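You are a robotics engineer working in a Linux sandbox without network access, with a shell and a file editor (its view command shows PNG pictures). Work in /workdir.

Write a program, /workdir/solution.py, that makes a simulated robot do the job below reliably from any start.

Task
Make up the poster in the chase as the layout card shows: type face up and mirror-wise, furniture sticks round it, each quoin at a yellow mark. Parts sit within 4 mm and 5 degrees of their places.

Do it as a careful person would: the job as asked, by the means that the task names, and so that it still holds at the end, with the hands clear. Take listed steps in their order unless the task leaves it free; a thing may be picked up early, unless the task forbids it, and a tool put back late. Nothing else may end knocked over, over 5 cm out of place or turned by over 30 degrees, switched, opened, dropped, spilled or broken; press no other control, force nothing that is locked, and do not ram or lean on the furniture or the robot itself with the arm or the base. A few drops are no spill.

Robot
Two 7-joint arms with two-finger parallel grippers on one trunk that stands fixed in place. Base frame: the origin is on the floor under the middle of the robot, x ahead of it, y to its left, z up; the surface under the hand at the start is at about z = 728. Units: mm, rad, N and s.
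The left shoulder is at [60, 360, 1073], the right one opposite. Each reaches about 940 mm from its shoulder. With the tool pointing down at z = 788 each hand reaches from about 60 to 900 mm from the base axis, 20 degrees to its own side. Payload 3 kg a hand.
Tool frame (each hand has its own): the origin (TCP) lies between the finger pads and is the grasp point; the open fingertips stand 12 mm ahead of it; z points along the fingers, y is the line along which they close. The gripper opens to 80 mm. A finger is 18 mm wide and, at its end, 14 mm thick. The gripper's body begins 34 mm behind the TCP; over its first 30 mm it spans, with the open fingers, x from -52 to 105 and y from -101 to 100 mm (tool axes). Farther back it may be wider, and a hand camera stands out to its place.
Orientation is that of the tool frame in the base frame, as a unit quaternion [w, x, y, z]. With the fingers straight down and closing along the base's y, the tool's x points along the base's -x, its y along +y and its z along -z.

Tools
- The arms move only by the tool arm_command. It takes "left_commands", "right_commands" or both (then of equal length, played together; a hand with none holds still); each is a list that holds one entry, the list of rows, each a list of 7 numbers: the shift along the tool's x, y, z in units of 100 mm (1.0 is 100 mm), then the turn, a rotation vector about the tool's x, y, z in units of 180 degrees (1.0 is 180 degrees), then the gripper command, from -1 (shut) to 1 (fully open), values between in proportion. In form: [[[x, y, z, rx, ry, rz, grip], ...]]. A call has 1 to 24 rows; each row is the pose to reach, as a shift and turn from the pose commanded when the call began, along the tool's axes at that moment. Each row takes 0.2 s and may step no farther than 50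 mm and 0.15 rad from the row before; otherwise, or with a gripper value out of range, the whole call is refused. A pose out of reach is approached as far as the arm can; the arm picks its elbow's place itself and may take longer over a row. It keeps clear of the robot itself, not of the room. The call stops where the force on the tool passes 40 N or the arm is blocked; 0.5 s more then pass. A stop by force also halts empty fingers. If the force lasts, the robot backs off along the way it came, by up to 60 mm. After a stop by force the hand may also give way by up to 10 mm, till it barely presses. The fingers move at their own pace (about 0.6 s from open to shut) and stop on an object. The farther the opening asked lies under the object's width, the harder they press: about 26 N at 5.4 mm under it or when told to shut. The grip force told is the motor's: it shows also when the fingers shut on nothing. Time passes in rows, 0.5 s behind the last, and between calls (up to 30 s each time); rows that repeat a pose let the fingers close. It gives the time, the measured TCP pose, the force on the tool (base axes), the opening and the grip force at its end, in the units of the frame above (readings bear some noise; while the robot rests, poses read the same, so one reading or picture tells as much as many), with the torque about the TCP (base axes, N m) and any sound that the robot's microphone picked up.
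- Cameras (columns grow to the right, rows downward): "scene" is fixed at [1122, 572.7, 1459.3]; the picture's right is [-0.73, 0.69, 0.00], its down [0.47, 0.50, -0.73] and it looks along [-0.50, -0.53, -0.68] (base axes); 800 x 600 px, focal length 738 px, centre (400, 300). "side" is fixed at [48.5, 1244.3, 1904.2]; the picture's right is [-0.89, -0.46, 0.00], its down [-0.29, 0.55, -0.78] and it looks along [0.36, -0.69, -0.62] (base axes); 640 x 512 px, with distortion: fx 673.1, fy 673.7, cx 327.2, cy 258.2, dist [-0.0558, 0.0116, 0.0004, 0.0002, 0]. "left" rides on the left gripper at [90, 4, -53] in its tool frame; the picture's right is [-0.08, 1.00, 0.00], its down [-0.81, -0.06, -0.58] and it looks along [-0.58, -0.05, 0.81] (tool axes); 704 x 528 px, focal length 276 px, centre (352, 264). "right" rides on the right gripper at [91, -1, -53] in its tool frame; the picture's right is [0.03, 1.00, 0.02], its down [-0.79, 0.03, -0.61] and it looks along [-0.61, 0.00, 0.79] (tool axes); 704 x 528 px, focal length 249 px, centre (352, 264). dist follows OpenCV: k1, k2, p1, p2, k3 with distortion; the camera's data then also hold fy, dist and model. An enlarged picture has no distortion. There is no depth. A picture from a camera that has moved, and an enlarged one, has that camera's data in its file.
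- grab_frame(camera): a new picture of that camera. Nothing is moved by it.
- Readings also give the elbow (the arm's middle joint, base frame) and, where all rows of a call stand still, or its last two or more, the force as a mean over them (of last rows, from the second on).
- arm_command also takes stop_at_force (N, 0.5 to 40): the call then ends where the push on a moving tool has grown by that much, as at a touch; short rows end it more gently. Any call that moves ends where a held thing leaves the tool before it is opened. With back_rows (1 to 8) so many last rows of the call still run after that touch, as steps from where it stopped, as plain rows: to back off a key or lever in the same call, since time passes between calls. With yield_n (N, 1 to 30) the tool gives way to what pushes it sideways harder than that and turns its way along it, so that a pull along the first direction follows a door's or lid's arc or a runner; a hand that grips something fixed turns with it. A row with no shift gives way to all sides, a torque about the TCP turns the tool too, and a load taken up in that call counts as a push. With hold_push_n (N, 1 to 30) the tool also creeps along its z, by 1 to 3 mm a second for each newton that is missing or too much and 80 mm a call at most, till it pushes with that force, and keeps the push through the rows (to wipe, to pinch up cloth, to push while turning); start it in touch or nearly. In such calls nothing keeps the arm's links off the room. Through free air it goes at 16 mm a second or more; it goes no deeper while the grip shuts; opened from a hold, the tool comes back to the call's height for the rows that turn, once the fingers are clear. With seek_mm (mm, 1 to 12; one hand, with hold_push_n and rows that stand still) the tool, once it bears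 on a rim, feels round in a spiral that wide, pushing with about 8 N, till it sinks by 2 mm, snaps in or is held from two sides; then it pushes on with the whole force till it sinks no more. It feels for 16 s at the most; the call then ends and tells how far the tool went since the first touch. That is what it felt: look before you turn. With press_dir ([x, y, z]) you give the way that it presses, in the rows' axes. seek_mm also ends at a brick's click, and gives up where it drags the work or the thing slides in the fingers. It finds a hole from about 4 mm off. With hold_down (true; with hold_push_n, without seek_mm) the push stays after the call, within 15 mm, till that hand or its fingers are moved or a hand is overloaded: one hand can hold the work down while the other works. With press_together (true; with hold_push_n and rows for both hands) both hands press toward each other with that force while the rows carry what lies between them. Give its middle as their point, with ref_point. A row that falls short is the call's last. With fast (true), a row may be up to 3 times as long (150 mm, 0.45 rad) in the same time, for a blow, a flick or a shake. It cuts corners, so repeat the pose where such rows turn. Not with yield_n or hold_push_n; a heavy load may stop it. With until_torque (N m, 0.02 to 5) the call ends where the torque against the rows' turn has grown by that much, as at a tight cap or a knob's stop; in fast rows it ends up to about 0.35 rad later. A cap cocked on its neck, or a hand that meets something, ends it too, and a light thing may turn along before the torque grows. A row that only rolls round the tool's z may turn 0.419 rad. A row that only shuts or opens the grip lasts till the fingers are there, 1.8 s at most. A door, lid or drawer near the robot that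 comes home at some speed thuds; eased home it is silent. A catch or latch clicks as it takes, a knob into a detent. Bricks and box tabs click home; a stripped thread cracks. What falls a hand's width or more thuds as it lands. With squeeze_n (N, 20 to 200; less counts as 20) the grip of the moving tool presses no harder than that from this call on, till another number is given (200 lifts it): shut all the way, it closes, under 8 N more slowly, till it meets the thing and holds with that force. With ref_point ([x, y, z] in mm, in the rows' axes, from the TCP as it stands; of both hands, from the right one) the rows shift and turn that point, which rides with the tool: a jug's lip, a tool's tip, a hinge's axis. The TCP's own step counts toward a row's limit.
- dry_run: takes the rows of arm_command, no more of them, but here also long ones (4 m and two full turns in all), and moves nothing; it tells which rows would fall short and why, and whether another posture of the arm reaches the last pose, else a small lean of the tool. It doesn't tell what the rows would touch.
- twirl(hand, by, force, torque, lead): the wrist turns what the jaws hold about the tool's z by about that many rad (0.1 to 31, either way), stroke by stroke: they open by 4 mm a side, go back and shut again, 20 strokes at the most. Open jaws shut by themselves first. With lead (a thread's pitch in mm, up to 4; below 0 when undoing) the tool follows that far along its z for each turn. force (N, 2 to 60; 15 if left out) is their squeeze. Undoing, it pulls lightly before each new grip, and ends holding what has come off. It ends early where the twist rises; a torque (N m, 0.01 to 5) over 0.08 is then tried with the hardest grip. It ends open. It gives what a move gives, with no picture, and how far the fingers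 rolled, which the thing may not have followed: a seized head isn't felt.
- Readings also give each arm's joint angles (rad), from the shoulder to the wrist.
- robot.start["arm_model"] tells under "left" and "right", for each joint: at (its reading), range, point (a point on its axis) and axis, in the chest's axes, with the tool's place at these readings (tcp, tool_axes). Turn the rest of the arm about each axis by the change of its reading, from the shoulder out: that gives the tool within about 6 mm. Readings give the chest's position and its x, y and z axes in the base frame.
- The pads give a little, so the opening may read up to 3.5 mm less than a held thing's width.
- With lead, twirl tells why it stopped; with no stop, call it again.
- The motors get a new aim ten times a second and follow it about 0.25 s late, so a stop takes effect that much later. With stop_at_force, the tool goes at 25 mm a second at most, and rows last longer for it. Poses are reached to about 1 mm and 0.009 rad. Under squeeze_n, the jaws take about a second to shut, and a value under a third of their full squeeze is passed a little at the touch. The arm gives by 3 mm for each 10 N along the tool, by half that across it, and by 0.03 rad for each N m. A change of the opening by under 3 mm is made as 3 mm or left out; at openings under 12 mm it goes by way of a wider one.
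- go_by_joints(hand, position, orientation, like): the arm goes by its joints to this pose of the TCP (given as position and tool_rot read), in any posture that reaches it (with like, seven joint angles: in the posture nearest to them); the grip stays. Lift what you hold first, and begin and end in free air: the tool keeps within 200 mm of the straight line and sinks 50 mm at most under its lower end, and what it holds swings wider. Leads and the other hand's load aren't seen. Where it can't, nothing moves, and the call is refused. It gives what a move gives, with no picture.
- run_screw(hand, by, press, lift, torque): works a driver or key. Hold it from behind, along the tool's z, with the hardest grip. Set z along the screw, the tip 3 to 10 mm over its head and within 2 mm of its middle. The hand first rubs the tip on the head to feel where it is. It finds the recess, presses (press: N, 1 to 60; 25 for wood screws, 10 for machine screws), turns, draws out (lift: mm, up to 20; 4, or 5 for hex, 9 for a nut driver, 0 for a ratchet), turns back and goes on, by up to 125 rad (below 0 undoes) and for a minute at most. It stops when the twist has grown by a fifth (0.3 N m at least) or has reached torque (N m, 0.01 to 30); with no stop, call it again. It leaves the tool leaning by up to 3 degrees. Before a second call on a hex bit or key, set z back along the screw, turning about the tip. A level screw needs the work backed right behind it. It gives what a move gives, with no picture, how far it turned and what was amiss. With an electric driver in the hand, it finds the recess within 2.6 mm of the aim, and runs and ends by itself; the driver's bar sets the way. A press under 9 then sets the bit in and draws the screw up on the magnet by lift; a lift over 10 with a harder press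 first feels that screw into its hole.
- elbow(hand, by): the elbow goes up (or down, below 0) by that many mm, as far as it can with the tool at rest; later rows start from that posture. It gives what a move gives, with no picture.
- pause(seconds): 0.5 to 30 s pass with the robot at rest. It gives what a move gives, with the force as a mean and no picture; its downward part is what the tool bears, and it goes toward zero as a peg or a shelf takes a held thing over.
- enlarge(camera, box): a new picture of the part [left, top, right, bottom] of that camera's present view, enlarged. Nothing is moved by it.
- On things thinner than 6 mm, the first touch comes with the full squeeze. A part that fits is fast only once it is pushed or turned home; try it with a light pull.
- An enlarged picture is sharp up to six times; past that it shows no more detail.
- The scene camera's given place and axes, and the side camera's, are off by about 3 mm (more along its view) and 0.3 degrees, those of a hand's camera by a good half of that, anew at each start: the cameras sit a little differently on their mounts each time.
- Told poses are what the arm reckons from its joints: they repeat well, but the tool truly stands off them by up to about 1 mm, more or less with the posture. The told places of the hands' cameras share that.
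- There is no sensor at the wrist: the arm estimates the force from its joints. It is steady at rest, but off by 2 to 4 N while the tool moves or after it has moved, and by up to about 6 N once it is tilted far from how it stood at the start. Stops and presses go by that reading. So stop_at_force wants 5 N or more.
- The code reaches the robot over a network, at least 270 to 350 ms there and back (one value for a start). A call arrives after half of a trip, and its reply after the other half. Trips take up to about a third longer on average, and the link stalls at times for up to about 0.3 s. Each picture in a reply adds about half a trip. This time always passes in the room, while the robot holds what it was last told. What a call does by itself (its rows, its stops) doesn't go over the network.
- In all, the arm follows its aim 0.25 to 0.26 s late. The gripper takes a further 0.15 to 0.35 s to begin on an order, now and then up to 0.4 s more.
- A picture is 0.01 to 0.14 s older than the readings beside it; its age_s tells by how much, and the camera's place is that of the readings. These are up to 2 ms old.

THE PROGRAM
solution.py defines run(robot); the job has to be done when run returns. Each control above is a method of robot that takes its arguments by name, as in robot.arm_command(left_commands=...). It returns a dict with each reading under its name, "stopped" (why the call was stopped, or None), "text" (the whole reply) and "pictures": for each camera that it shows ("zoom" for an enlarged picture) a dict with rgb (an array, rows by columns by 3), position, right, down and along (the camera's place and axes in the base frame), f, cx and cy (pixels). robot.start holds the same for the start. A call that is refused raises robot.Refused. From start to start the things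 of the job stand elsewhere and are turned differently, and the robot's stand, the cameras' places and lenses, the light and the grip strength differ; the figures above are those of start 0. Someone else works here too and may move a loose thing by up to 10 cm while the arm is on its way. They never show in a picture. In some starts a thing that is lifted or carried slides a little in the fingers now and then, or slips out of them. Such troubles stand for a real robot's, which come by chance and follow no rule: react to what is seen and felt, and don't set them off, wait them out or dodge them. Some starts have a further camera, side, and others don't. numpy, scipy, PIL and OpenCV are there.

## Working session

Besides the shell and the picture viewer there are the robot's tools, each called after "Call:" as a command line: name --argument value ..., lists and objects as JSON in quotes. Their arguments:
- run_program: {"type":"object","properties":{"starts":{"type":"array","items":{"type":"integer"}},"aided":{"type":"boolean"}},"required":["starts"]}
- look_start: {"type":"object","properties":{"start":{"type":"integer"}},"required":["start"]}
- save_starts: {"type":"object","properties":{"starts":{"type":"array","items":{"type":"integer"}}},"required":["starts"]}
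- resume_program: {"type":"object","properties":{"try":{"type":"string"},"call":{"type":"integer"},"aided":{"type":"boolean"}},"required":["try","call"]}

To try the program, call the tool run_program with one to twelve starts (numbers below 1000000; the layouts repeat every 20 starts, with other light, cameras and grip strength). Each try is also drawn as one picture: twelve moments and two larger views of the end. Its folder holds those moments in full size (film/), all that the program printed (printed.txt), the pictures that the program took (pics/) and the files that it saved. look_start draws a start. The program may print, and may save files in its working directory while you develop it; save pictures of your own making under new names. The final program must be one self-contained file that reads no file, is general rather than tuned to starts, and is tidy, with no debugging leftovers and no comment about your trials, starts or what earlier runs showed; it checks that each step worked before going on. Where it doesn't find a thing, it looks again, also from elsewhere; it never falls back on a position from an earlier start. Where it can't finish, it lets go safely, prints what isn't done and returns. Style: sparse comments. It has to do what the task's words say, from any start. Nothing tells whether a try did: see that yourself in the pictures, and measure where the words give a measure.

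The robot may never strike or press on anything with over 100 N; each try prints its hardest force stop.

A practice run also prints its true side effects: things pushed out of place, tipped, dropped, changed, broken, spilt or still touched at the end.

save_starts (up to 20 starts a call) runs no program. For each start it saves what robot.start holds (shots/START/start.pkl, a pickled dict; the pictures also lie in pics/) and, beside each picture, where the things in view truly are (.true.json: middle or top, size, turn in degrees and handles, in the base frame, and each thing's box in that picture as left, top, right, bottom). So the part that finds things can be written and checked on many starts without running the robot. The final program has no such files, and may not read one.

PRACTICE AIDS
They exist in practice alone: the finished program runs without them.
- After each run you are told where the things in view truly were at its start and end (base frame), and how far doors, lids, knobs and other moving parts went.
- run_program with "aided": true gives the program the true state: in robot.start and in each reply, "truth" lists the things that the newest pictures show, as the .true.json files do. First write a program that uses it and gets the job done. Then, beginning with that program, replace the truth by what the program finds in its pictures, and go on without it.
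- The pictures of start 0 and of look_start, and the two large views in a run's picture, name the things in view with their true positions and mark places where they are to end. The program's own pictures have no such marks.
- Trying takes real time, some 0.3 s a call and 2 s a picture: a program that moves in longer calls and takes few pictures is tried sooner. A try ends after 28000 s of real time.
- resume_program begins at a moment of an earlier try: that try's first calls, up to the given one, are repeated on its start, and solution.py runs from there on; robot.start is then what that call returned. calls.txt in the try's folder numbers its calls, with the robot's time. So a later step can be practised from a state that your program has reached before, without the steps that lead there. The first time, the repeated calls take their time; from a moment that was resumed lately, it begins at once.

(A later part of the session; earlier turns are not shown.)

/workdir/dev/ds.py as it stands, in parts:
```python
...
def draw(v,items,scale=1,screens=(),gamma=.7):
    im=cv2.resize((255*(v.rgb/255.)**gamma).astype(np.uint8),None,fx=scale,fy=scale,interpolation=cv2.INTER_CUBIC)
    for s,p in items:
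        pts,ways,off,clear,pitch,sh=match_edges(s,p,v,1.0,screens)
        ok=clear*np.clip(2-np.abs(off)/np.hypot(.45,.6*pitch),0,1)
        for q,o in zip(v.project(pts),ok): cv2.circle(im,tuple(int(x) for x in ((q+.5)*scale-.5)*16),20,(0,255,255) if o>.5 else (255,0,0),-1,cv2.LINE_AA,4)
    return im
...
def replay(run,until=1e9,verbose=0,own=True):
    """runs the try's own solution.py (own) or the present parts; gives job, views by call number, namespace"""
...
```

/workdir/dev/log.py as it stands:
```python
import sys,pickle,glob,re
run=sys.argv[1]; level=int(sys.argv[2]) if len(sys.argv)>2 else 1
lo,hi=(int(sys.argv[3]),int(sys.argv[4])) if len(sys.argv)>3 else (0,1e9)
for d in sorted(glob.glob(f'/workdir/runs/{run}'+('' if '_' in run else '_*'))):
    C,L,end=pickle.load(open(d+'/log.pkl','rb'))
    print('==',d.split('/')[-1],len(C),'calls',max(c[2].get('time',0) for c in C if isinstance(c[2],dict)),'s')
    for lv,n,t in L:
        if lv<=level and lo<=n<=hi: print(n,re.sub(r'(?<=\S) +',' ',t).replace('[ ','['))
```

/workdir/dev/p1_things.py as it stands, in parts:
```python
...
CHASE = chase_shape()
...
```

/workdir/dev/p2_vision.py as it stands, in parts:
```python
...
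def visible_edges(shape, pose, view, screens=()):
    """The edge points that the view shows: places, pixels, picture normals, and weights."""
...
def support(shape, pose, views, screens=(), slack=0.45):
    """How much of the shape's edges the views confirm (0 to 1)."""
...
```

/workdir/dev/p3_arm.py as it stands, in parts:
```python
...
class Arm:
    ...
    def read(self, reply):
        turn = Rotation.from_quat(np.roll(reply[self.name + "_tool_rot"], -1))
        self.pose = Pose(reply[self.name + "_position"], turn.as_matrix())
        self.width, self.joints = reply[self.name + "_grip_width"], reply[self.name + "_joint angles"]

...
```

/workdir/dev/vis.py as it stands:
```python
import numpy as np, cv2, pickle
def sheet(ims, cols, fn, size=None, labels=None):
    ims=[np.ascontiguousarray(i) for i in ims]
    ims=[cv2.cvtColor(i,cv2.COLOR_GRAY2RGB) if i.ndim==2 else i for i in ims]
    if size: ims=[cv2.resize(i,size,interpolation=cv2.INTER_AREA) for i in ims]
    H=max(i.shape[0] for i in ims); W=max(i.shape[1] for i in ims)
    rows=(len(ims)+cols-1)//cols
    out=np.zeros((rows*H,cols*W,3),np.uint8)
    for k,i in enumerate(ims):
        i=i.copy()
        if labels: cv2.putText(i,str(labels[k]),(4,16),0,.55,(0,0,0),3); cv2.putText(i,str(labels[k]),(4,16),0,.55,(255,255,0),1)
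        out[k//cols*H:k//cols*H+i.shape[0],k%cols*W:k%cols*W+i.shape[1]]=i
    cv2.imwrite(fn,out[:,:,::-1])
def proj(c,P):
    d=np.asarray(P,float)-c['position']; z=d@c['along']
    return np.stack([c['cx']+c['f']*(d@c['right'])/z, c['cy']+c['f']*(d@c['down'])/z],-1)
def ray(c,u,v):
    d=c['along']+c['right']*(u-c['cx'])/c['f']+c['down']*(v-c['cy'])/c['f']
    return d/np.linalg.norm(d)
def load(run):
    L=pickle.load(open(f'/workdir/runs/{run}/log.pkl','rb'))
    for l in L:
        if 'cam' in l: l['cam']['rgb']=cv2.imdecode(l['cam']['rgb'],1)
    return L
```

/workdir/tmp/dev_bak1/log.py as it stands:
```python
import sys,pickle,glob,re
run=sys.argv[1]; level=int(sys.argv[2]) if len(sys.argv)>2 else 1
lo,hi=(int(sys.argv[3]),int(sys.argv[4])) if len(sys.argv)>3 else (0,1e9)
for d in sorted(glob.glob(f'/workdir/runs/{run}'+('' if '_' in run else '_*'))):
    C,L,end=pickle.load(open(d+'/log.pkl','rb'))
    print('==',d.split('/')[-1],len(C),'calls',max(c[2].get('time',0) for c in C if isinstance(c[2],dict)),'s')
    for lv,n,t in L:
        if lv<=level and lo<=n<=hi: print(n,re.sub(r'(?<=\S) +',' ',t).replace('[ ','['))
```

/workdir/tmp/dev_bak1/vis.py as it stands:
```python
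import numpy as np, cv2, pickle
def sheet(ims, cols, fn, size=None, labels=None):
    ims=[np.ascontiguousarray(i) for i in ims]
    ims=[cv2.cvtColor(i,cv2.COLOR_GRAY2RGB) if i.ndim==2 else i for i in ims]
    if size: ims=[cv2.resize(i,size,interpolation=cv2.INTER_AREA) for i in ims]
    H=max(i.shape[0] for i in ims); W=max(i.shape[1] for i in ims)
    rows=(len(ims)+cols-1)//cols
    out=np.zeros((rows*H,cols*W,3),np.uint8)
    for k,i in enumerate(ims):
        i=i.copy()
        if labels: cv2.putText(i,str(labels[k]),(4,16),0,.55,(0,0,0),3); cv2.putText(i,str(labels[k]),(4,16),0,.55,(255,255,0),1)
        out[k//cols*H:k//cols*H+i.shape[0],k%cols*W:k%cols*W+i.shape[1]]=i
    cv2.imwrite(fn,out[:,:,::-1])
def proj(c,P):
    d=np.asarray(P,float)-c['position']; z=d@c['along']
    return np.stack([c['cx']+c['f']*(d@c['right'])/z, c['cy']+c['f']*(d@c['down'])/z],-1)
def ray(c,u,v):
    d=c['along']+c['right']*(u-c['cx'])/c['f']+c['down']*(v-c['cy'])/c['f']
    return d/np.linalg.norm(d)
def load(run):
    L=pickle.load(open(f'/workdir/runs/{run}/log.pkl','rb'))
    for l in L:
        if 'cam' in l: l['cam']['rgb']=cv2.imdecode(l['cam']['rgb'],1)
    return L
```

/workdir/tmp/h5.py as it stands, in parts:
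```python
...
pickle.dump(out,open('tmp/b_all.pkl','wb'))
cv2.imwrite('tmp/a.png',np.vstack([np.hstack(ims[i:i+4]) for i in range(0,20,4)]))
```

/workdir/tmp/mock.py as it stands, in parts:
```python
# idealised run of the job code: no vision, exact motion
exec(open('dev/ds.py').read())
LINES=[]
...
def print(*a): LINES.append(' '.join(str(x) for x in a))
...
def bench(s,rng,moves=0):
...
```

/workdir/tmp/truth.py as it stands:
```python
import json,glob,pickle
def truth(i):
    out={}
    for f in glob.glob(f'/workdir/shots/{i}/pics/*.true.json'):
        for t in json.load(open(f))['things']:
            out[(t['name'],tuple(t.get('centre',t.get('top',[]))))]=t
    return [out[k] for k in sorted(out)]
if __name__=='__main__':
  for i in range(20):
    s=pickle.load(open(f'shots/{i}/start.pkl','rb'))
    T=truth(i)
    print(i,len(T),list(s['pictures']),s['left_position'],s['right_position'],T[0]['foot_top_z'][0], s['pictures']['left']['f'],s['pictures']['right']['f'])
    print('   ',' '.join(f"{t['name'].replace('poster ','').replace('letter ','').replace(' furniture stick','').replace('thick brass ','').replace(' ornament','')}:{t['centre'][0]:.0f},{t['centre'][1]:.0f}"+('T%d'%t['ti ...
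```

Call:
run_program --starts '[10,13,14,15,16,17,18,19]' --aided true

```text
start 10: the program ran to its end; ended at 824 s after 387 calls; force stops 0; side effects: none; picture: runs/015_start10/film.png
truly, at the start (base frame, mm): wide furniture stick middle [734.0, -128.0, 738.0], turned -83.0 degrees; wide furniture stick middle [650.0, -173.0, 738.0], turned -113.0 degrees; poster letter t middle [554.0, -355.0, 742.0], turned 154.0 degrees; poster letter n middle [460.0, 255.0, 742.0], turned -116.0 degrees; poster letter i middle [717.0, 269.0, 742.0], turned 51.0 degrees; poster letter r middle [562.0, 319.0, 742.0], turned 61.0 degrees; poster letter p middle [589.0, 428.0, 742.0], turned -9.0 degrees; star ornament middle [552.0, 247.0, 742.0], turned 68.0 degrees; poster letter e middle [457.0, 315.0, 742.0], turned 2.0 degrees; poster letter l middle [648.0, 202.0, 742.0], turned 65.0 degrees; poster letter a middle [466.0, 459.0, 742.0], turned -11.0 degrees; poster letter s middle [444.0, 25.0, 742.0], turned -13.0 degrees; thick brass rule middle [595.0, -188.0, 742.0], turned -94.0 degrees; narrow furniture stick middle [542.0, -232.0, 738.0], turned -90.0 degrees; narrow furniture stick middle [425.0, -199.0, 738.0], turned -92.0 degrees; poster quoin middle [417.0, -66.0, 739.0], turned -157.0 degrees
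truly, at the end (base frame, mm): wide furniture stick middle [654.0, 43.0, 744.0], turned 87.0 degrees; wide furniture stick middle [600.0, 126.0, 744.0], turned -3.0 degrees; poster letter t middle [626.0, 100.0, 748.0], turned -93.0 degrees; poster letter n middle [624.0, 69.0, 748.0], turned -93.0 degrees; poster letter i middle [623.0, 44.0, 748.0], turned 87.0 degrees; poster letter r middle [621.0, 21.0, 748.0], turned -93.0 degrees; poster letter p middle [620.0, -10.0, 748.0], turned -93.0 degrees; star ornament middle [578.0, 105.0, 748.0], turned -93.0 degrees; poster letter e middle [577.0, 79.0, 748.0], turned -93.0 degrees; poster letter l middle [575.0, 53.0, 748.0], turned -93.0 degrees; poster letter a middle [573.0, 24.0, 748.0], turned -93.0 degrees; poster letter s middle [572.0, -7.0, 748.0], turned -93.0 degrees; thick brass rule middle [599.0, 46.0, 748.0], turned -93.0 degrees; narrow furniture stick middle [589.0, -30.0, 744.0], turned 177.0 degrees; narrow furniture stick middle [547.0, 49.0, 744.0], turned -93.0 degrees; poster quoin middle [533.0, 50.0, 745.0], turned 86.0 degrees
The forme is made up.

start 13: the program ran to its end; ended at 860 s after 408 calls; force stops 0; side effects: none; picture: runs/015_start13/film.png
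truly, at the start (base frame, mm): wide furniture stick middle [733.0, -202.0, 728.0], turned -84.0 degrees; wide furniture stick middle [553.0, -229.0, 728.0], turned -95.0 degrees; poster letter t middle [797.0, 164.0, 732.0], turned -46.0 degrees; poster letter n middle [708.0, 430.0, 732.0], turned -83.0 degrees; poster letter i middle [812.0, 253.0, 732.0], turned 1.0 degrees; poster letter r middle [509.0, -333.0, 732.0], turned 83.0 degrees; poster letter p middle [669.0, 319.0, 732.0], turned 136.0 degrees; star ornament middle [504.0, 298.0, 732.0], turned -61.0 degrees; poster letter e middle [603.0, 204.0, 732.0], turned 78.0 degrees; poster letter l middle [576.0, 339.0, 732.0], turned 101.0 degrees; poster letter a middle [725.0, 276.0, 732.0], turned 150.0 degrees; poster letter s middle [509.0, 116.0, 732.0], turned 105.0 degrees; thick brass rule middle [474.0, -176.0, 732.0], turned -75.0 degrees; narrow furniture stick middle [686.0, -253.0, 728.0], turned -92.0 degrees; narrow furniture stick middle [610.0, -189.0, 728.0], turned -97.0 degrees; poster quoin middle [474.0, -29.0, 729.0], turned -101.0 degrees
truly, at the end (base frame, mm): wide furniture stick middle [740.0, 65.0, 734.0], turned 106.0 degrees; wide furniture stick middle [660.0, 125.0, 734.0], turned 16.0 degrees; poster letter t middle [694.0, 109.0, 738.0], turned -74.0 degrees; poster letter n middle [703.0, 79.0, 738.0], turned -74.0 degrees; poster letter i middle [709.0, 56.0, 738.0], turned 106.0 degrees; poster letter r middle [716.0, 33.0, 738.0], turned -74.0 degrees; poster letter p middle [725.0, 4.0, 738.0], turned -74.0 degrees; star ornament middle [647.0, 98.0, 738.0], turned -74.0 degrees; poster letter e middle [654.0, 73.0, 738.0], turned -74.0 degrees; poster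 letter l middle [662.0, 48.0, 738.0], turned -74.0 degrees; poster letter a middle [670.0, 20.0, 738.0], turned -74.0 degrees; poster letter s middle [679.0, -10.0, 738.0], turned -74.0 degrees; thick brass rule middle [686.0, 50.0, 738.0], turned -74.0 degrees; narrow furniture stick middle [704.0, -25.0, 734.0], turned -163.0 degrees; narrow furniture stick middle [637.0, 35.0, 734.0], turned -74.0 degrees; poster quoin middle [708.0, -40.0, 735.0], turned -164.0 degrees
The forme is made up.

start 14: the program ran to its end; ended at 948 s after 456 calls; force stops 0; side effects: none; picture: runs/015_start14/film.png
truly, at the start (base frame, mm): wide furniture stick middle [782.0, -352.0, 743.0], turned -101.0 degrees; wide furniture stick middle [683.0, -334.0, 743.0], turned -87.0 degrees; poster letter t middle [764.0, 146.0, 747.0], turned -98.0 degrees; poster letter n middle [565.0, 137.0, 747.0], turned -136.0 degrees; poster letter i middle [537.0, 350.0, 747.0], turned -96.0 degrees; poster letter r middle [812.0, 209.0, 747.0], turned -68.0 degrees; poster letter p middle [768.0, 312.0, 747.0], turned 171.0 degrees; star ornament middle [545.0, -58.0, 747.0], turned 85.0 degrees; poster letter e middle [602.0, 314.0, 747.0], turned 55.0 degrees; poster letter l middle [557.0, 59.0, 747.0], turned 5.0 degrees; poster letter a middle [676.0, 124.0, 747.0], turned -56.0 degrees; poster letter s middle [701.0, 190.0, 747.0], turned -99.0 degrees; thick brass rule middle [516.0, -222.0, 747.0], turned 56.0 degrees; narrow furniture stick middle [824.0, 10.0, 743.0], turned 94.0 degrees; narrow furniture stick middle [591.0, -299.0, 743.0], turned -98.0 degrees; poster quoin middle [672.0, 297.0, 744.0], turned 109.0 degrees
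truly, at the end (base frame, mm): wide furniture stick middle [739.0, -59.0, 749.0], turned -96.0 degrees; wide furniture stick middle [688.0, 27.0, 749.0], turned 174.0 degrees; poster letter t middle [714.0, -1.0, 753.0], turned -96.0 degrees; poster letter n middle [711.0, -32.0, 753.0], turned -96.0 degrees; poster letter i middle [708.0, -56.0, 753.0], turned -96.0 degrees; poster letter r middle [706.0, -79.0, 753.0], turned -96.0 degrees; poster letter p middle [703.0, -110.0, 753.0], turned -96.0 degrees; star ornament middle [666.0, 7.0, 753.0], turned -96.0 degrees; poster letter e middle [664.0, -19.0, 753.0], turned -96.0 degrees; poster letter l middle [661.0, -45.0, 753.0], turned -96.0 degrees; poster letter a middle [658.0, -75.0, 753.0], turned -96.0 degrees; poster letter s middle [655.0, -105.0, 753.0], turned -96.0 degrees; thick brass rule middle [684.0, -53.0, 753.0], turned 84.0 degrees; narrow furniture stick middle [672.0, -129.0, 749.0], turned 174.0 degrees; narrow furniture stick middle [633.0, -48.0, 749.0], turned -96.0 degrees; poster quoin middle [670.0, -144.0, 750.0], turned -5.0 degrees
The forme is made up.

start 15: the program ran to its end; ended at 1500 s after 640 calls; force stops 2, the hardest at 52 N; side effects: fm left is still touched; picture: runs/015_start15/film.png
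truly, at the start (base frame, mm): wide furniture stick middle [811.0, -91.0, 742.0], turned 123.0 degrees; wide furniture stick middle [558.0, -122.0, 742.0], turned 88.0 degrees; poster letter t middle [464.0, 310.0, 746.0], turned -162.0 degrees; poster letter n middle [643.0, 335.0, 746.0], turned 173.0 degrees; poster letter i middle [563.0, 309.0, 746.0], turned -84.0 degrees; poster letter r middle [506.0, 392.0, 746.0], turned 90.0 degrees; poster letter p middle [704.0, 508.0, 746.0], turned 152.0 degrees; star ornament middle [462.0, 476.0, 746.0], turned -101.0 degrees; poster letter e middle [404.0, 303.0, 746.0], turned -167.0 degrees; poster letter l middle [444.0, 173.0, 746.0], turned -178.0 degrees; poster letter a middle [400.0, 474.0, 746.0], turned 68.0 degrees; poster letter s middle [533.0, -246.0, 746.0], turned -54.0 degrees; thick brass rule middle [472.0, -100.0, 746.0], turned 74.0 degrees; narrow furniture stick middle [715.0, -130.0, 742.0], turned 96.0 degrees; narrow furniture stick middle [624.0, -129.0, 742.0], turned 110.0 degrees; poster quoin middle [416.0, 39.0, 743.0], turned 119.0 degrees
truly, at the end (base frame, mm): wide furniture stick middle [811.0, -91.0, 742.0], turned 123.0 degrees; wide furniture stick middle [597.0, 207.0, 769.0], turned -168.0 degrees; poster letter t middle [464.0, 310.0, 746.0], turned -162.0 degrees; poster letter n middle [643.0, 335.0, 746.0], turned 173.0 degrees; poster letter i middle [563.0, 309.0, 746.0], turned -84.0 degrees; poster letter r middle [506.0, 392.0, 746.0], turned 90.0 degrees; poster letter p middle [704.0, 508.0, 746.0], turned 152.0 degrees; star ornament middle [462.0, 476.0, 746.0], turned -101.0 degrees; poster letter e middle [404.0, 303.0, 746.0], turned -167.0 degrees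; poster letter l middle [444.0, 173.0, 746.0], turned -178.0 degrees; poster letter a middle [400.0, 474.0, 746.0], turned 68.0 degrees; poster letter s middle [533.0, -246.0, 746.0], turned -54.0 degrees; thick brass rule middle [473.0, -101.0, 746.0], turned 74.0 degrees; narrow furniture stick middle [718.0, -116.0, 742.0], turned 149.0 degrees; narrow furniture stick middle [425.0, -133.0, 754.0], turned -168.0 degrees; poster quoin middle [416.0, 39.0, 743.0], turned 119.0 degrees
CRASH

start 16: the program ran to its end; ended at 1289 s after 640 calls; force stops 0; side effects: fm r is still touched; picture: runs/015_start16/film.png
truly, at the start (base frame, mm): wide furniture stick middle [619.0, -370.0, 745.0], turned 105.0 degrees; wide furniture stick middle [678.0, -329.0, 745.0], turned -85.0 degrees; poster letter t middle [545.0, 103.0, 749.0], turned 98.0 degrees; poster letter n middle [453.0, -142.0, 749.0], turned -156.0 degrees; poster letter i middle [686.0, 58.0, 749.0], turned 157.0 degrees; poster letter r middle [603.0, 249.0, 749.0], turned -153.0 degrees; poster letter p middle [524.0, 303.0, 749.0], turned 164.0 degrees; star ornament middle [572.0, 167.0, 749.0], turned -110.0 degrees; poster letter e middle [523.0, 234.0, 749.0], turned 71.0 degrees; poster letter l middle [766.0, -10.0, 749.0], turned 143.0 degrees; poster letter a middle [449.0, -307.0, 749.0], turned -64.0 degrees; poster letter s middle [481.0, -415.0, 749.0], turned 7.0 degrees; thick brass rule middle [510.0, -283.0, 749.0], turned -76.0 degrees; narrow furniture stick middle [557.0, -328.0, 745.0], turned -100.0 degrees; narrow furniture stick middle [731.0, -368.0, 745.0], turned 93.0 degrees; poster quoin middle [698.0, 190.0, 746.0], turned -65.0 degrees
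truly, at the end (base frame, mm): wide furniture stick middle [621.0, -14.0, 751.0], turned -3.0 degrees; wide furniture stick middle [677.0, -98.0, 751.0], turned -93.0 degrees; poster letter t middle [648.0, -41.0, 755.0], turned -93.0 degrees; poster letter n middle [646.0, -72.0, 755.0], turned -93.0 degrees; poster letter i middle [629.0, -109.0, 751.0], turned 131.0 degrees; poster letter r middle [643.0, -119.0, 780.0], turned -93.0 degrees; poster letter p middle [524.0, 303.0, 749.0], turned 164.0 degrees; star ornament middle [572.0, 167.0, 749.0], turned -110.0 degrees; poster letter e middle [523.0, 234.0, 749.0], turned 71.0 degrees; poster letter l middle [766.0, -10.0, 749.0], turned 143.0 degrees; poster letter a middle [449.0, -307.0, 749.0], turned -64.0 degrees; poster letter s middle [481.0, -415.0, 749.0], turned 7.0 degrees; thick brass rule middle [510.0, -283.0, 749.0], turned -76.0 degrees; narrow furniture stick middle [557.0, -328.0, 745.0], turned -100.0 degrees; narrow furniture stick middle [731.0, -368.0, 745.0], turned 93.0 degrees; poster quoin middle [698.0, 190.0, 746.0], turned -65.0 degrees
CRASH

start 17: the program ran to its end; ended at 853 s after 401 calls; force stops 0; side effects: none; picture: runs/015_start17/film.png
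truly, at the start (base frame, mm): wide furniture stick middle [760.0, -219.0, 729.0], turned -70.0 degrees; wide furniture stick middle [501.0, -211.0, 729.0], turned 84.0 degrees; poster letter t middle [555.0, 383.0, 733.0], turned -163.0 degrees; poster letter n middle [755.0, -85.0, 733.0], turned 175.0 degrees; poster letter i middle [693.0, 193.0, 733.0], turned 106.0 degrees; poster letter r middle [711.0, 251.0, 733.0], turned -171.0 degrees; poster letter p middle [436.0, 213.0, 733.0], turned -114.0 degrees; star ornament middle [460.0, -133.0, 733.0], turned 72.0 degrees; poster letter e middle [571.0, 226.0, 733.0], turned -94.0 degrees; poster letter l middle [541.0, 168.0, 733.0], turned 116.0 degrees; poster letter a middle [450.0, 400.0, 733.0], turned 155.0 degrees; poster letter s middle [561.0, -383.0, 733.0], turned -139.0 degrees; thick brass rule middle [577.0, -207.0, 733.0], turned 101.0 degrees; narrow furniture stick middle [647.0, -188.0, 729.0], turned -66.0 degrees; narrow furniture stick middle [695.0, -224.0, 729.0], turned 111.0 degrees; poster quoin middle [432.0, 85.0, 730.0], turned -51.0 degrees
truly, at the end (base frame, mm): wide furniture stick middle [672.0, 27.0, 735.0], turned -84.0 degrees; wide furniture stick middle [604.0, 101.0, 735.0], turned -174.0 degrees; poster letter t middle [634.0, 79.0, 739.0], turned -84.0 degrees; poster letter n middle [638.0, 48.0, 739.0], turned -84.0 degrees; poster letter i middle [640.0, 24.0, 739.0], turned 96.0 degrees; poster letter r middle [643.0, 0.0, 739.0], turned -84.0 degrees; poster letter p middle [646.0, -30.0, 739.0], turned -84.0 degrees; star ornament middle [586.0, 76.0, 739.0], turned -84.0 degrees; poster letter e middle [589.0, 51.0, 739.0], turned -84.0 degrees;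 poster letter l middle [592.0, 24.0, 739.0], turned -84.0 degrees; poster letter a middle [595.0, -5.0, 739.0], turned -84.0 degrees; poster letter s middle [598.0, -36.0, 739.0], turned -84.0 degrees; thick brass rule middle [616.0, 21.0, 739.0], turned -84.0 degrees; narrow furniture stick middle [565.0, 16.0, 735.0], turned 96.0 degrees; narrow furniture stick middle [620.0, -55.0, 735.0], turned 6.0 degrees; poster quoin middle [550.0, 13.0, 736.0], turned -85.0 degrees
The forme is made up.

start 18: the program ran to its end; ended at 759 s after 365 calls; force stops 0; side effects: none; picture: runs/015_start18/film.png
truly, at the start (base frame, mm): wide furniture stick middle [781.0, -110.0, 735.0], turned -78.0 degrees; wide furniture stick middle [626.0, -118.0, 735.0], turned 99.0 degrees; poster letter t middle [553.0, 288.0, 738.0], turned -93.0 degrees; poster letter n middle [442.0, 34.0, 738.0], turned 112.0 degrees; poster letter i middle [447.0, -109.0, 738.0], turned 158.0 degrees; poster letter r middle [537.0, 449.0, 738.0], turned -3.0 degrees; poster letter p middle [753.0, 342.0, 738.0], turned -19.0 degrees; star ornament middle [666.0, 354.0, 738.0], turned 62.0 degrees; poster letter e middle [586.0, 361.0, 738.0], turned -74.0 degrees; poster letter l middle [703.0, 419.0, 738.0], turned -53.0 degrees; poster letter a middle [403.0, 334.0, 738.0], turned 29.0 degrees; poster letter s middle [539.0, 520.0, 738.0], turned -73.0 degrees; thick brass rule middle [570.0, -122.0, 738.0], turned 115.0 degrees; narrow furniture stick middle [662.0, -66.0, 735.0], turned -87.0 degrees; narrow furniture stick middle [525.0, -128.0, 735.0], turned -75.0 degrees; poster quoin middle [464.0, 432.0, 735.0], turned -89.0 degrees
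truly, at the end (base frame, mm): wide furniture stick middle [587.0, 215.0, 741.0], turned -175.0 degrees; wide furniture stick middle [654.0, 141.0, 741.0], turned -85.0 degrees; poster letter t middle [617.0, 193.0, 744.0], turned -85.0 degrees; poster letter n middle [620.0, 162.0, 744.0], turned -85.0 degrees; poster letter i middle [622.0, 138.0, 744.0], turned -85.0 degrees; poster letter r middle [625.0, 114.0, 744.0], turned -85.0 degrees; poster letter p middle [627.0, 84.0, 744.0], turned -85.0 degrees; star ornament middle [569.0, 191.0, 744.0], turned -85.0 degrees; poster letter e middle [572.0, 166.0, 744.0], turned -85.0 degrees; poster letter l middle [574.0, 139.0, 744.0], turned -85.0 degrees; poster letter a middle [577.0, 110.0, 744.0], turned -85.0 degrees; poster letter s middle [580.0, 79.0, 744.0], turned -85.0 degrees; thick brass rule middle [599.0, 136.0, 744.0], turned 95.0 degrees; narrow furniture stick middle [600.0, 60.0, 741.0], turned -175.0 degrees; narrow furniture stick middle [547.0, 131.0, 741.0], turned 95.0 degrees; poster quoin middle [601.0, 45.0, 741.0], turned -175.0 degrees
The forme is made up.

start 19: the program ran to its end; ended at 810 s after 385 calls; force stops 0; side effects: none; picture: runs/015_start19/film.png
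truly, at the start (base frame, mm): wide furniture stick middle [499.0, -336.0, 745.0], turned -91.0 degrees; wide furniture stick middle [629.0, -399.0, 745.0], turned -98.0 degrees; poster letter t middle [603.0, 106.0, 748.0], turned 110.0 degrees; poster letter n middle [660.0, 242.0, 748.0], turned -129.0 degrees; poster letter i middle [414.0, -380.0, 748.0], turned -3.0 degrees; poster letter r middle [516.0, 240.0, 748.0], turned 90.0 degrees; poster letter p middle [442.0, 252.0, 748.0], turned -106.0 degrees; star ornament middle [441.0, -187.0, 748.0], turned 62.0 degrees; poster letter e middle [644.0, 52.0, 748.0], turned 96.0 degrees; poster letter l middle [723.0, 102.0, 748.0], turned -30.0 degrees; poster letter a middle [490.0, 69.0, 748.0], turned 75.0 degrees; poster letter s middle [552.0, 163.0, 748.0], turned 26.0 degrees; thick brass rule middle [580.0, -391.0, 748.0], turned -109.0 degrees; narrow furniture stick middle [538.0, -397.0, 745.0], turned -105.0 degrees; narrow furniture stick middle [683.0, -425.0, 745.0], turned -77.0 degrees; poster quoin middle [461.0, 143.0, 745.0], turned 66.0 degrees
truly, at the end (base frame, mm): wide furniture stick middle [513.0, -21.0, 751.0], turned 28.0 degrees; wide furniture stick middle [603.0, -64.0, 751.0], turned 118.0 degrees; poster letter t middle [549.0, -30.0, 754.0], turned -62.0 degrees; poster letter n middle [563.0, -57.0, 754.0], turned -62.0 degrees; poster letter i middle [575.0, -79.0, 754.0], turned -62.0 degrees; poster letter r middle [586.0, -100.0, 754.0], turned -62.0 degrees; poster letter p middle [600.0, -127.0, 754.0], turned -62.0 degrees; star ornament middle [505.0, -50.0, 754.0], turned -62.0 degrees; poster letter e middle [517.0, -72.0, 754.0], turned -62.0 degrees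; poster letter l middle [530.0, -96.0, 754.0], turned -62.0 degrees; poster letter a middle [543.0, -122.0, 754.0], turned -62.0 degrees; poster letter s middle [558.0, -150.0, 754.0], turned -62.0 degrees; thick brass rule middle [553.0, -90.0, 754.0], turned -62.0 degrees; narrow furniture stick middle [508.0, -114.0, 751.0], turned 118.0 degrees; narrow furniture stick middle [583.0, -160.0, 751.0], turned 28.0 degrees; poster quoin middle [495.0, -121.0, 751.0], turned -63.0 degrees
The forme is made up.
```

```bash
cd /workdir && python3 dev/log.py 015_start15 1 | cut -c1-190 | head -90
```

```text
== 015_start15 641 calls 1499.6 s
31    play right the force on the tool changed by as much as [0.41 -0.26 12.89] [-0. 0. 0.]
32 calibrated right 740.30 -1.11 [524.89 204.74 740.28] [-2.28 1.45 0.87] [6.69 14.04 -2.3 ] 0.46 3
42    play left the force on the tool changed by as much as [0.63 -0.04 13.28] [0. 0. -0.]
43 calibrated left 739.00 -0.72 [528.68 204.33 738.92] [-1.23 0.82 4.59] [-3.09 0.06 2.68] 0.83 3
43 CHORE hunt ['S'] 1
60 CHORE hunt ['S'] 2
87    hold 0.92 42 [-0.96 -1.53 2.96] [-0.79 -0.15 -0.71]
90    caught 0 [-0.21 0.64 2.28]
95    caught 0.6 [0.09 0.83 2.67]
100    caught -0.6 [0.2 0.75 3.1 ]
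105    caught 1.2 [0.72 0.34 2.73]
110    play right the force on the tool changed by as much as [-0.79 0.53 3.36] [-0. -0.01 0. ]
110    caught -1.2 [-0.68 0.52 3.34]
110 SETBACK the wide does not go down
111 CHORE lay_aside ['right'] 1
111    aside wide [0. 0. 1.] [560. -120. 740.92]
120 CHORE hunt ['narrow'] 1
126    found ('0.75', array([624.64, -130.22, 7.13]), array([-0., 0., -1.]))
126    refresh narrow [0.68 0.68] 0.56 [0.01 -0.01 -0.87]
126    refresh rule [0. 0.] 0.66 [2.84 -1.58 -0.1 ]
126    refresh wide [0.5 0.57] 0.67 [-0.71 -3.91 -0.95]
126 CHORE inspect [] 1
133 CHORE fill ['left stick'] 2
136    refresh rule [0. 0.] 0.64 [-0.11 -2.76 -0.49]
143    hold 0.84 42 [-4.43 -1.22 1.3 ] [-0.57 -1.56 -1.51]
146    caught 0 [0.31 0.41 2.84]
151    caught 0.6 [0.62 0.79 2.99]
156    caught -0.6 [0.21 -0.47 2.86]
161    caught 1.2 [0.71 0.48 3. ]
166    play right the force on the tool changed by as much as [-0.86 -0.04 2.99] [0. -0.01 -0. ]
166    caught -1.2 [-0.73 0.04 2.95]
166 SETBACK the wide does not go down
167 CHORE lay_aside ['right'] 1
167    aside wide [0. 0. 1.] [560. -120. 740.92]
176 CHORE inspect [] 2
183 CHORE fill ['left stick'] 3
193    hold 0.91 42 [-1.56 -1.35 3.27] [-0.78 -0.92 -0.69]
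196    play right the force on the tool changed by as much as [-0.06 0.22 2.98] [0. 0. -0.]
196    caught 0 [-0.11 0.28 2.99]
201    caught 0.6 [0.55 0.49 3.11]
206    play right the force on the tool changed by as much as [0.22 0.12 3.19] [0. 0.01 0. ]
206    caught -0.6 [0.14 0.17 3.2 ]
211    caught 1.2 [0.13 0.13 2.96]
216    play right the force on the tool changed by as much as [-0.32 0.26 3.38] [-0. -0.01 -0. ]
216    caught -1.2 [-0.17 0.23 3.35]
216 SETBACK the wide does not go down
217 CHORE lay_aside ['right'] 1
217    aside wide [0. 0. 1.] [560. -120. 740.92]
226 CHORE hunt ['narrow'] 1
232    found ('0.79', array([624.62, -129.97, 7.01]), array([-0., 0., -1.]))
232    refresh narrow [0.72 0.71] 0.57 [-0. -0. -0.98]
232    refresh wide [0.49 0.54] 0.68 [-0.65 -3.82 -0.91]
232 CHORE inspect [] 3
239 CHORE rearrange ['narrow'] 1
247 CHORE lay_aside ['right'] 1
247    aside narrow [0. 0. 1.] [720. -120. 740.92]
249    hold 0.92 42 [-2.94 -1.65 1.87] [-0.67 0.01 -1.01]
256 CHORE fill ['left stick'] 4
265    hold 0.87 42 [-4.06 -1.19 1. ] [-0.51 -1.61 -1.19]
268    caught 0 [0.45 0.63 3.15]
273    play right the force on the tool changed by as much as [0.35 0.98 3.12] [0. 0. -0.]
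273    caught 0.6 [0.31 1.02 3.14]
278    caught -0.6 [0.02 0.55 3.26]
283    caught 1.2 [-0.01 0.13 2.87]
288    play right the force on the tool changed by as much as [-0.36 0.43 5.18] [0. -0. -0.]
288    caught -1.2 [-0.35 0.49 5.18]
288 SETBACK the wide does not go down
289 CHORE lay_aside ['right'] 1
289    aside wide [0. 0. 1.] [560. -120. 740.92]
298 CHORE inspect [] 4
305 CHORE rearrange ['narrow'] 1
308    refresh narrow [0.16 0.72] 0.48 [-2.21 -4.13 0.55]
308    refresh wide [0.68 0.61] 0.78 [-0.88 -6.75 -1.08]
313 CHORE lay_aside ['right'] 1
313    aside narrow [0. 0. -1.] [620. -120. 740.92]
316    hold 0.92 42 [-3.3 -1.51 1.89] [-0.63 0.89 -1.14]
323    refresh wide [0.33 0.67] 0.89 [0.7 5.97 -2.78]
323 CHORE fill ['left stick'] 5
325    refresh rule [0. 0.] 0.68 [0.73 -2.51 -0.51]
325 SETBACK the wide has moved
326 CHORE hunt ['wide'] 1
332    found None
332    refresh narrow [0.28 0.66] 0.61 [-1.49 -2.15 -2.12]
332    refresh rule [0.4 0.5] 0.50 None
332 CHORE hunt ['rule'] 1
338    found ('0.71', array([561.97, -122.34, 10.36]), array([-0.03, -0.95, -0.32]))
338    refresh narrow [0.4 0.65] 0.63 [-1.43 1.07 -1.76]
338 CHORE inspect [] 5
345 CHORE rearrange ['rule'] 1
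```

```bash
cd /workdir && python3 dev/log.py 015_start16 1 | cut -c1-190 | head -70
```

```text
== 015_start16 641 calls 1288.3 s
30    play right the force on the tool changed by as much as [0.79 -0.38 4.02] [-0. -0. -0.]
31 calibrated right 743.70 5.00 [549.27 -0.02 743.57] [1.27 -0.62 -4.85] [-1.14 -4.99 0.53] 0.89 3
41    play left the force on the tool changed by as much as [1.23 0.01 13.87] [-0. 0. 0.]
42 calibrated left 743.40 -0.13 [549.87 -0.15 743.35] [0.66 1.52 0.25] [-0.18 2.82 -0.84] 0.86 3
138    refresh I [0.47 0.6 ] 0.55 None
138 SETBACK the sort I is not seen in its place
138 CHORE hunt ['I'] 1
144    found ('0.76', array([644.47, -116.37, 14.08]), array([-1., 0., 0.]))
144 CHORE inspect [] 1
151 CHORE fill ['sort I'] 2
157    play right None [-4.07 1.13 -0.56] [0. 0.01 -0. ]
158 CHORE lay_aside ['right'] 1
158    aside I [-1. 0. 0.] [460. -40. 745.35]
159    play right None [3.9 -0.4 -1.35] [0. -0.01 -0. ]
159 SETBACK the part slipped
160 CHORE hunt ['I'] 1
166    found None
166 CHORE inspect [] 2
172    refresh T [0.49 0.44] 0.81 [-3.59 -0.93 0.07]
172    refresh wide [0.6 0.6] 0.86 [-3.29 -0.22 0.37]
172 CHORE nudge ['head stick', 'wide'] 1
175    play right the force on the tool changed by as much as [0.17 0.03 12.06] [0. 0. 0.]
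175 SETBACK the wide is not where the fingers felt for it
176 CHORE hunt ['wide'] 1
182    found ('0.93', array([673.24, -97.37, 14.19]), array([-0., 0., -1.]))
182 CHORE inspect [] 3
188 CHORE nudge ['head stick', 'wide'] 2
191    play right the force on the tool changed by as much as [0.69 -0.35 11.84] [0. -0. 0.]
191 SETBACK the wide is not where the fingers felt for it
192 CHORE hunt ['wide'] 1
198    found ('0.93', array([673.26, -97.37, 14.18]), array([0., 0., -1.]))
198 CHORE inspect [] 4
204 CHORE nudge ['head stick', 'wide'] 3
207    play right the force on the tool changed by as much as [0.68 -0.18 12.05] [-0. 0. 0.]
207 SETBACK the wide is not where the fingers felt for it
208 CHORE hunt ['wide'] 1
214    found ('0.94', array([673.24, -97.37, 14.2 ]), array([0., 0., -1.]))
214 CHORE inspect [] 5
220 CHORE nudge ['head stick', 'wide'] 4
223    play right the force on the tool changed by as much as [0.06 0.01 11.85] [-0. -0. -0.]
223 SETBACK the wide is not where the fingers felt for it
224 CHORE hunt ['wide'] 1
230    found ('0.93', array([673.24, -97.4 , 14.18]), array([-0., 0., -1.]))
230 CHORE inspect [] 6
236 CHORE nudge ['sort T', 'T'] 1
239    slide T [5.49 -0.24 0.01] press 0 short 0.4 [0. -0. 0.]
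243 CHORE inspect [] 7
249 CHORE nudge ['sort N', 'N'] 1
254    slide N [5.04 -0.22 0. ] press 0 short 0.0 [0. -0. 0.]
258 CHORE inspect [] 8
265 CHORE hunt ['I'] 2
271    found None
288 CHORE hunt ['I'] 3
294    found None
312 CHORE hunt ['I'] 4
318    found None
349    play left the force on the tool changed by as much as [0.01 0.06 15.35] [0. -0. -0.]
349    caught 0 [0.03 0.1 15.35]
354    play left the force on the tool changed by as much as [0.64 -0.03 14.86] [0. -0. -0.]
354    caught 0.6 [0.66 -0.02 14.86]
359    play left the force on the tool changed by as much as [0.43 -0.62 14.94] [-0. -0. -0.]
359    caught -0.6 [0.46 -0.67 14.95]
364    play left the force on the tool changed by as much as [-0.03 -0.28 14.98] [-0. -0. 0.]
364    caught 1.2 [0.02 -0.32 14.98]
369    play left the force on the tool changed by as much as [-0.13 -0.43 14.94] [-0. -0. 0.]
369    caught -1.2 [-0.1 -0.44 14.94]
369 SETBACK the R does not go down
370 CHORE lay_aside ['left'] 1
370    aside R [0. 0. 1.] [460. -40. 749.]
```

```bash
cd /workdir && cat > tmp/c1.py <<'E'
exec(open('dev/ds.py').read())
run=sys.argv[1]
job,views,ns=replay(run,int(sys.argv[2]),2)
ims=[]
for n,v in views.items():
    if v.hand!=sys.argv[3]: continue
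    ch=job.bench.chase
    print(n,v.camera.p.round(),'%.2f'%support(CHASE,ch,[v]),len(visible_edges(CHASE,ch,v)[0]))
    im=draw(v,[(CHASE,ch)]); ims.append(cv2.resize(im,(640,480)))
while len(ims)%3: ims.append(0*ims[0])
cv2.imwrite('tmp/a.png',np.vstack([np.hstack(ims[i:i+3]) for i in range(0,len(ims),3)])[:,:,::-1])
E
python3 tmp/c1.py 015_start15 32 right
```

```text
19 chase 0.8014389212399781 [524.08 205.81 741.45]
21 card 0.846286431461257 [756.84 204.94 730.31]
22 card T [0.95 0.48]
22 card N [0.96 0.51]
22 card I [0.93 0.55]
22 card R [0.95 0.84]
22 card P [0.95 0.44]
22 card star [0.91 0.5 ]
22 card E [0.96 0.78]
22 card L [0.95 0.48]
22 card A [0.95 0.28]
22 card S [0.95]
31    play right  the force on the tool changed by as much as  [ 0.41 -0.26 12.89] [-0.  0.  0.]
32 calibrated right 740.30 -1.11 [524.89 204.74 740.28] [-2.28  1.45  0.87] [ 6.69 14.04 -2.3 ] 0.46 3
13 [ 481. -392. 1078.] 0.00 0
15 [ 612. -392. 1079.] 0.00 0
17 [ 610. -123. 1078.] 0.47 194
19 [ 481. -123. 1078.] 0.68 164
21 [ 569.    0. 1046.] 0.20 93
22 [ 569.    0. 1046.] 0.09 22
24 [543. 109. 906.] 0.41 339
26 [620.  55. 907.] 0.48 362
28 [688. 121. 907.] 0.47 342
```

View /workdir/tmp/a.png

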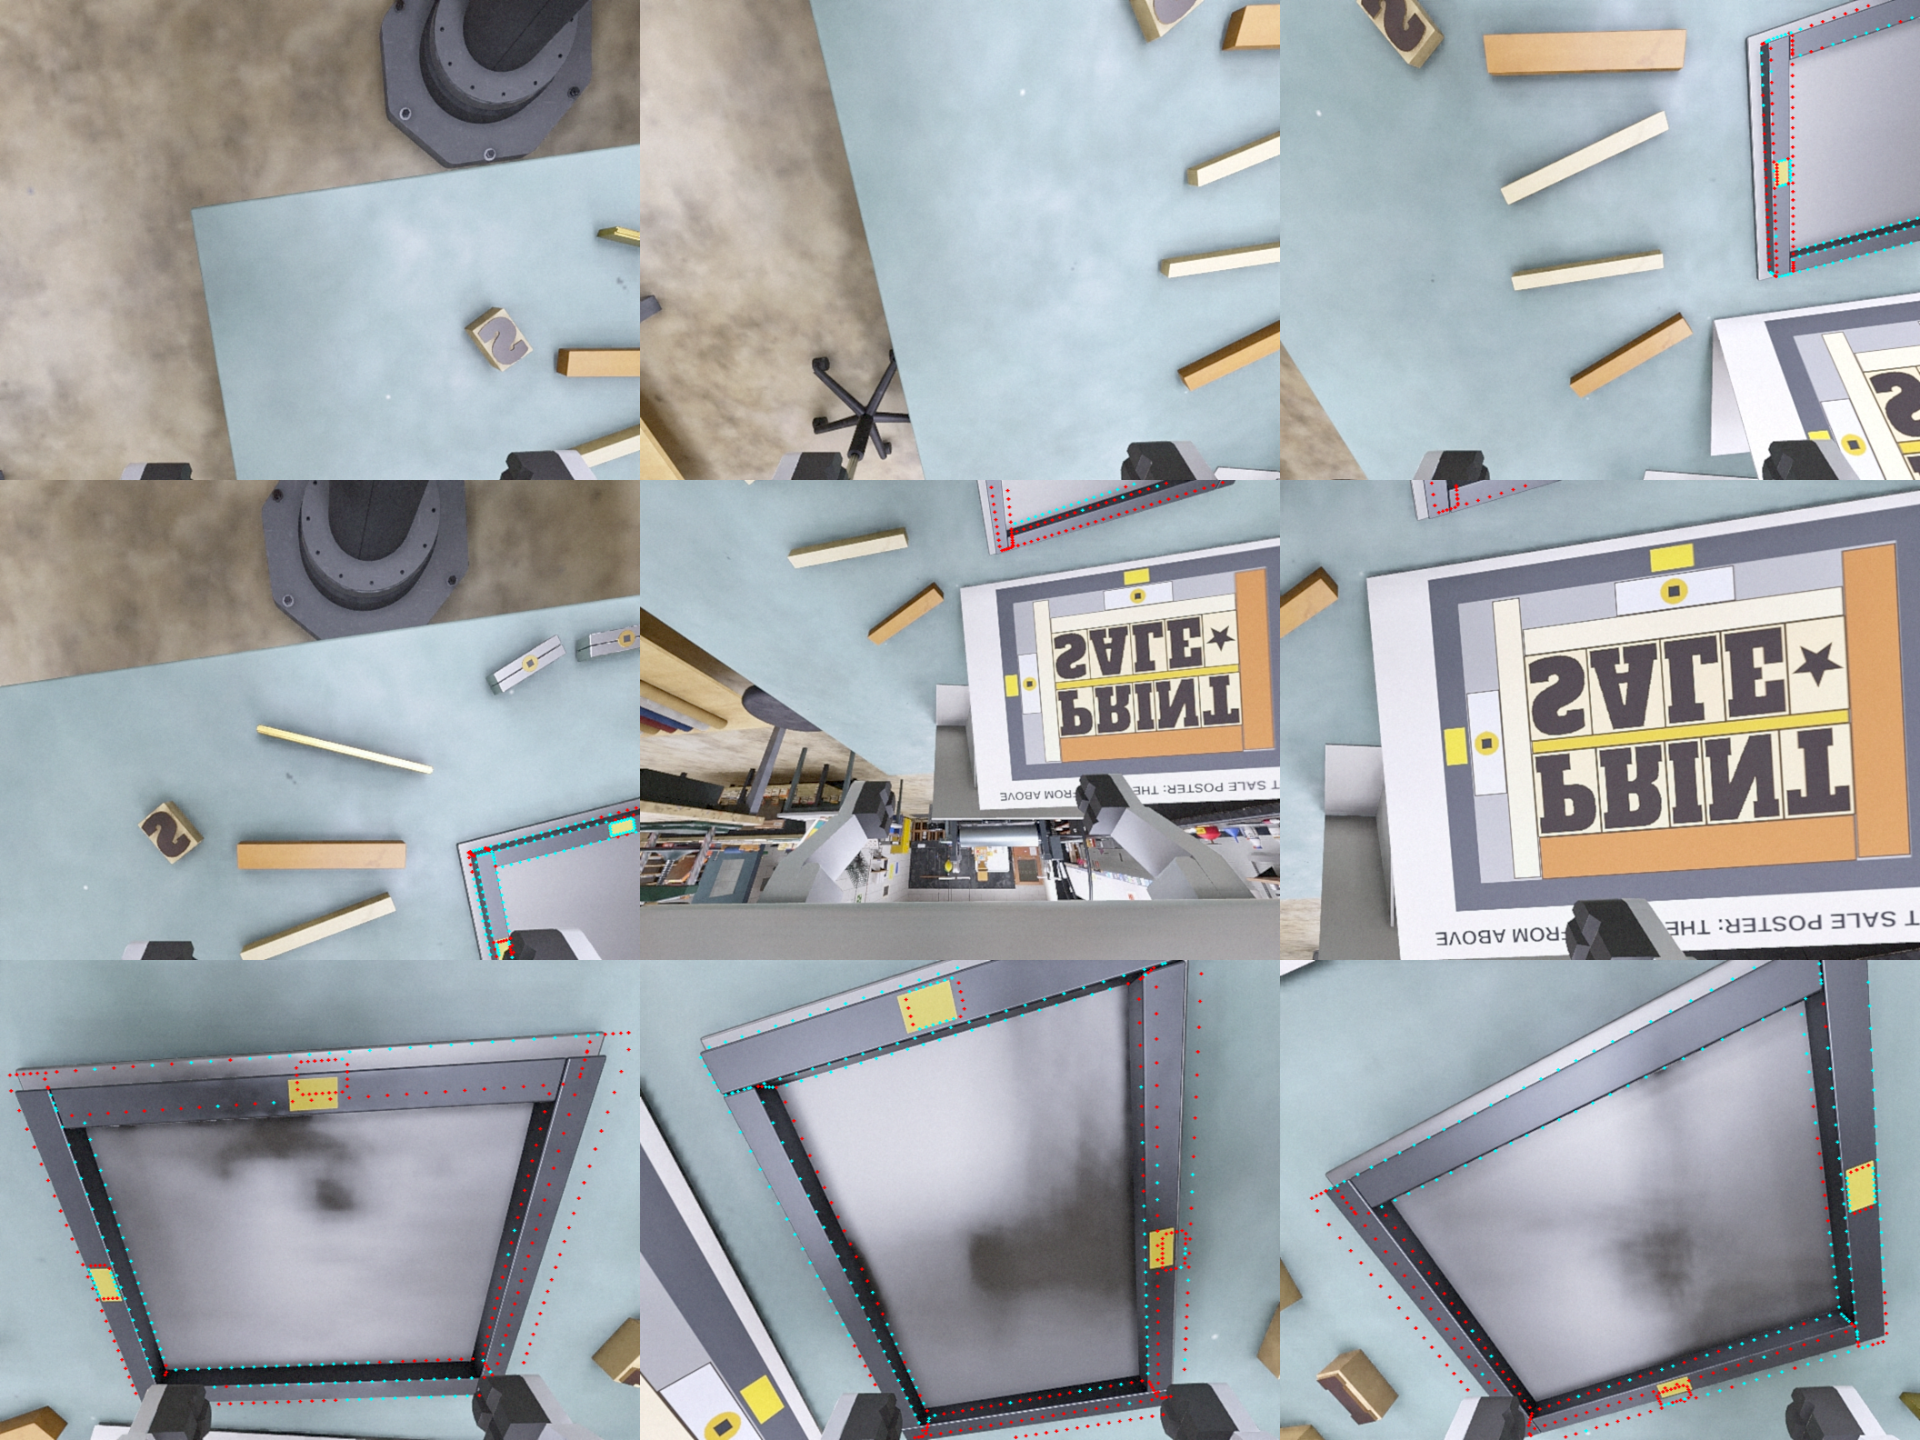

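```bash
cd /workdir && python3 dev/log.py 015_start16 2 120 175 | cut -c1-190; cat tmp/tr.py; cat tmp/a2.py; python3 tmp/tr.py 015_start16:I,N:118:172 hand
```

```text
== 015_start16 641 calls 1288.3 s
126    gripped -1.1000000000000014 [0.52 -0.24 0.07]
129    hold 0.92 42 [-0.61 -0.19 -0.08] [0.16 -1.52 -0.05]
129    chase [0.84 0.1 0.07] 0.88
129    entry [2.75 -2. 0. ] gap 2.1 height 8.3
138    chase [0.24 -0.65 0.07] 0.87
138    refresh I [0.47 0.6 ] 0.55 None
138    set sort I None None
138 SETBACK the sort I is not seen in its place
138 CHORE hunt ['I'] 1
144    chase [-0.53 0.14 -0.65] 0.90
144    chase [0.19 0.88 -0.26] 0.93
144    chase [-0. 1.3 0.06] 0.89
144    tumbled I [0.76 0.76 0.76 0.76]
144    found ('0.76', array([644.47, -116.37, 14.08]), array([-1., 0., 0.]))
144 CHORE inspect [] 1
151    chase [-0.86 0.97 -0.48] 0.91
151    chase [-0.09 0.36 -0.46] 0.92
151    chase [-0.49 -0.25 0.04] 0.91
151 CHORE fill ['sort I'] 2
157    play right None [-4.07 1.13 -0.56] [0. 0.01 -0. ]
157    gripped -3.1000000000000014 [-4.11 1.14 -0.55]
158 CHORE lay_aside ['right'] 1
158    aside I [-1. 0. 0.] [460. -40. 745.35]
159    play right None [3.9 -0.4 -1.35] [0. -0.01 -0. ]
159 SETBACK the part slipped
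160 CHORE hunt ['I'] 1
166    tumbled I [0.39 0.39 0.38 0.38]
166    tumbled I [0.39 0.39 0.38 0.38]
166    tumbled I [0.39 0.39 0.38 0.38]
166    found None
166 CHORE inspect [] 2
172    chase [-0.68 1.1 -0.55] 0.92
172    chase [0.06 0.2 -0.03] 0.91
172    chase [-0.47 -0.28 -0.19] 0.91
172    refresh T [0.49 0.44] 0.81 [-3.59 -0.93 0.07]
172    refresh wide [0.6 0.6] 0.86 [-3.29 -0.22 0.37]
172 CHORE nudge ['head stick', 'wide'] 1
175    play right the force on the tool changed by as much as [0.17 0.03 12.06] [0. 0. 0.]
175 SETBACK the wide is not where the fingers felt for it
exec(open('dev/ds.py').read())
run,K,lo,hi=sys.argv[1].split(':')
C,L,end=calls(run); ch=Pose(*end['chase'])
last=None
for n in range(int(lo),min(int(hi),len(C))):
    r=C[n][2]
    if not isinstance(r,dict): continue
    T=[t for t in r.get('truth') or [] if kind(t['name']) in K.split(',')]
    s=' | '.join('%s %s yaw %.0f tilt %s'%(kind(t['name']),ch.inv()(t['centre']).round(1),t['yaw']-np.degrees(ch.yaw),t['tilt']) for t in T if abs(ch.inv()(t['centre'])-[95,70,0]).max()<130)
    if s and s!=last: print(n,s); last=s
    if len(sys.argv)>2 and 'left_position' in r:
        h=sys.argv[2]; print('    ',n,C[n][0][:5],ch.inv()(r[h+'_position']).round(1),(np.array(r[h+'_ft_force'])@ch.R).round(1),r[h+'_grip_width'])
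exec(open('dev/ds.py').read())
ims=[];lab=[]
for a in sys.argv[1:]:
    run,ns=a.split(':'); C,L,e=calls(run)
    for n in ns.split(','):
        n=int(n)
        while not (isinstance(C[n][2],dict) and C[n][2]['pictures']): n+=1
        ims.append(bright(pic(C,n))); lab.append(f'{run}:{n}')
sheet(ims,2 if len(ims)<5 else 3,'tmp/a.png',size=(640,480) if len(ims)<5 else (520,390),labels=lab)
118 N [67.7 99.9 11.4] yaw -0 tilt 0Traceback (most recent call last):
  File "/workdir/tmp/tr.py", line 12, in <module>
    h=sys.argv[2]; print('    ',n,C[n][0][:5],ch.inv()(r[h+'_position']).round(1),(np.array(r[h+'_ft_force'])@ch.R).round(1),r[h+'_grip_width'])
                                                       ~^^^^^^^^^^^^^^^
KeyError: 'hand_position'
```

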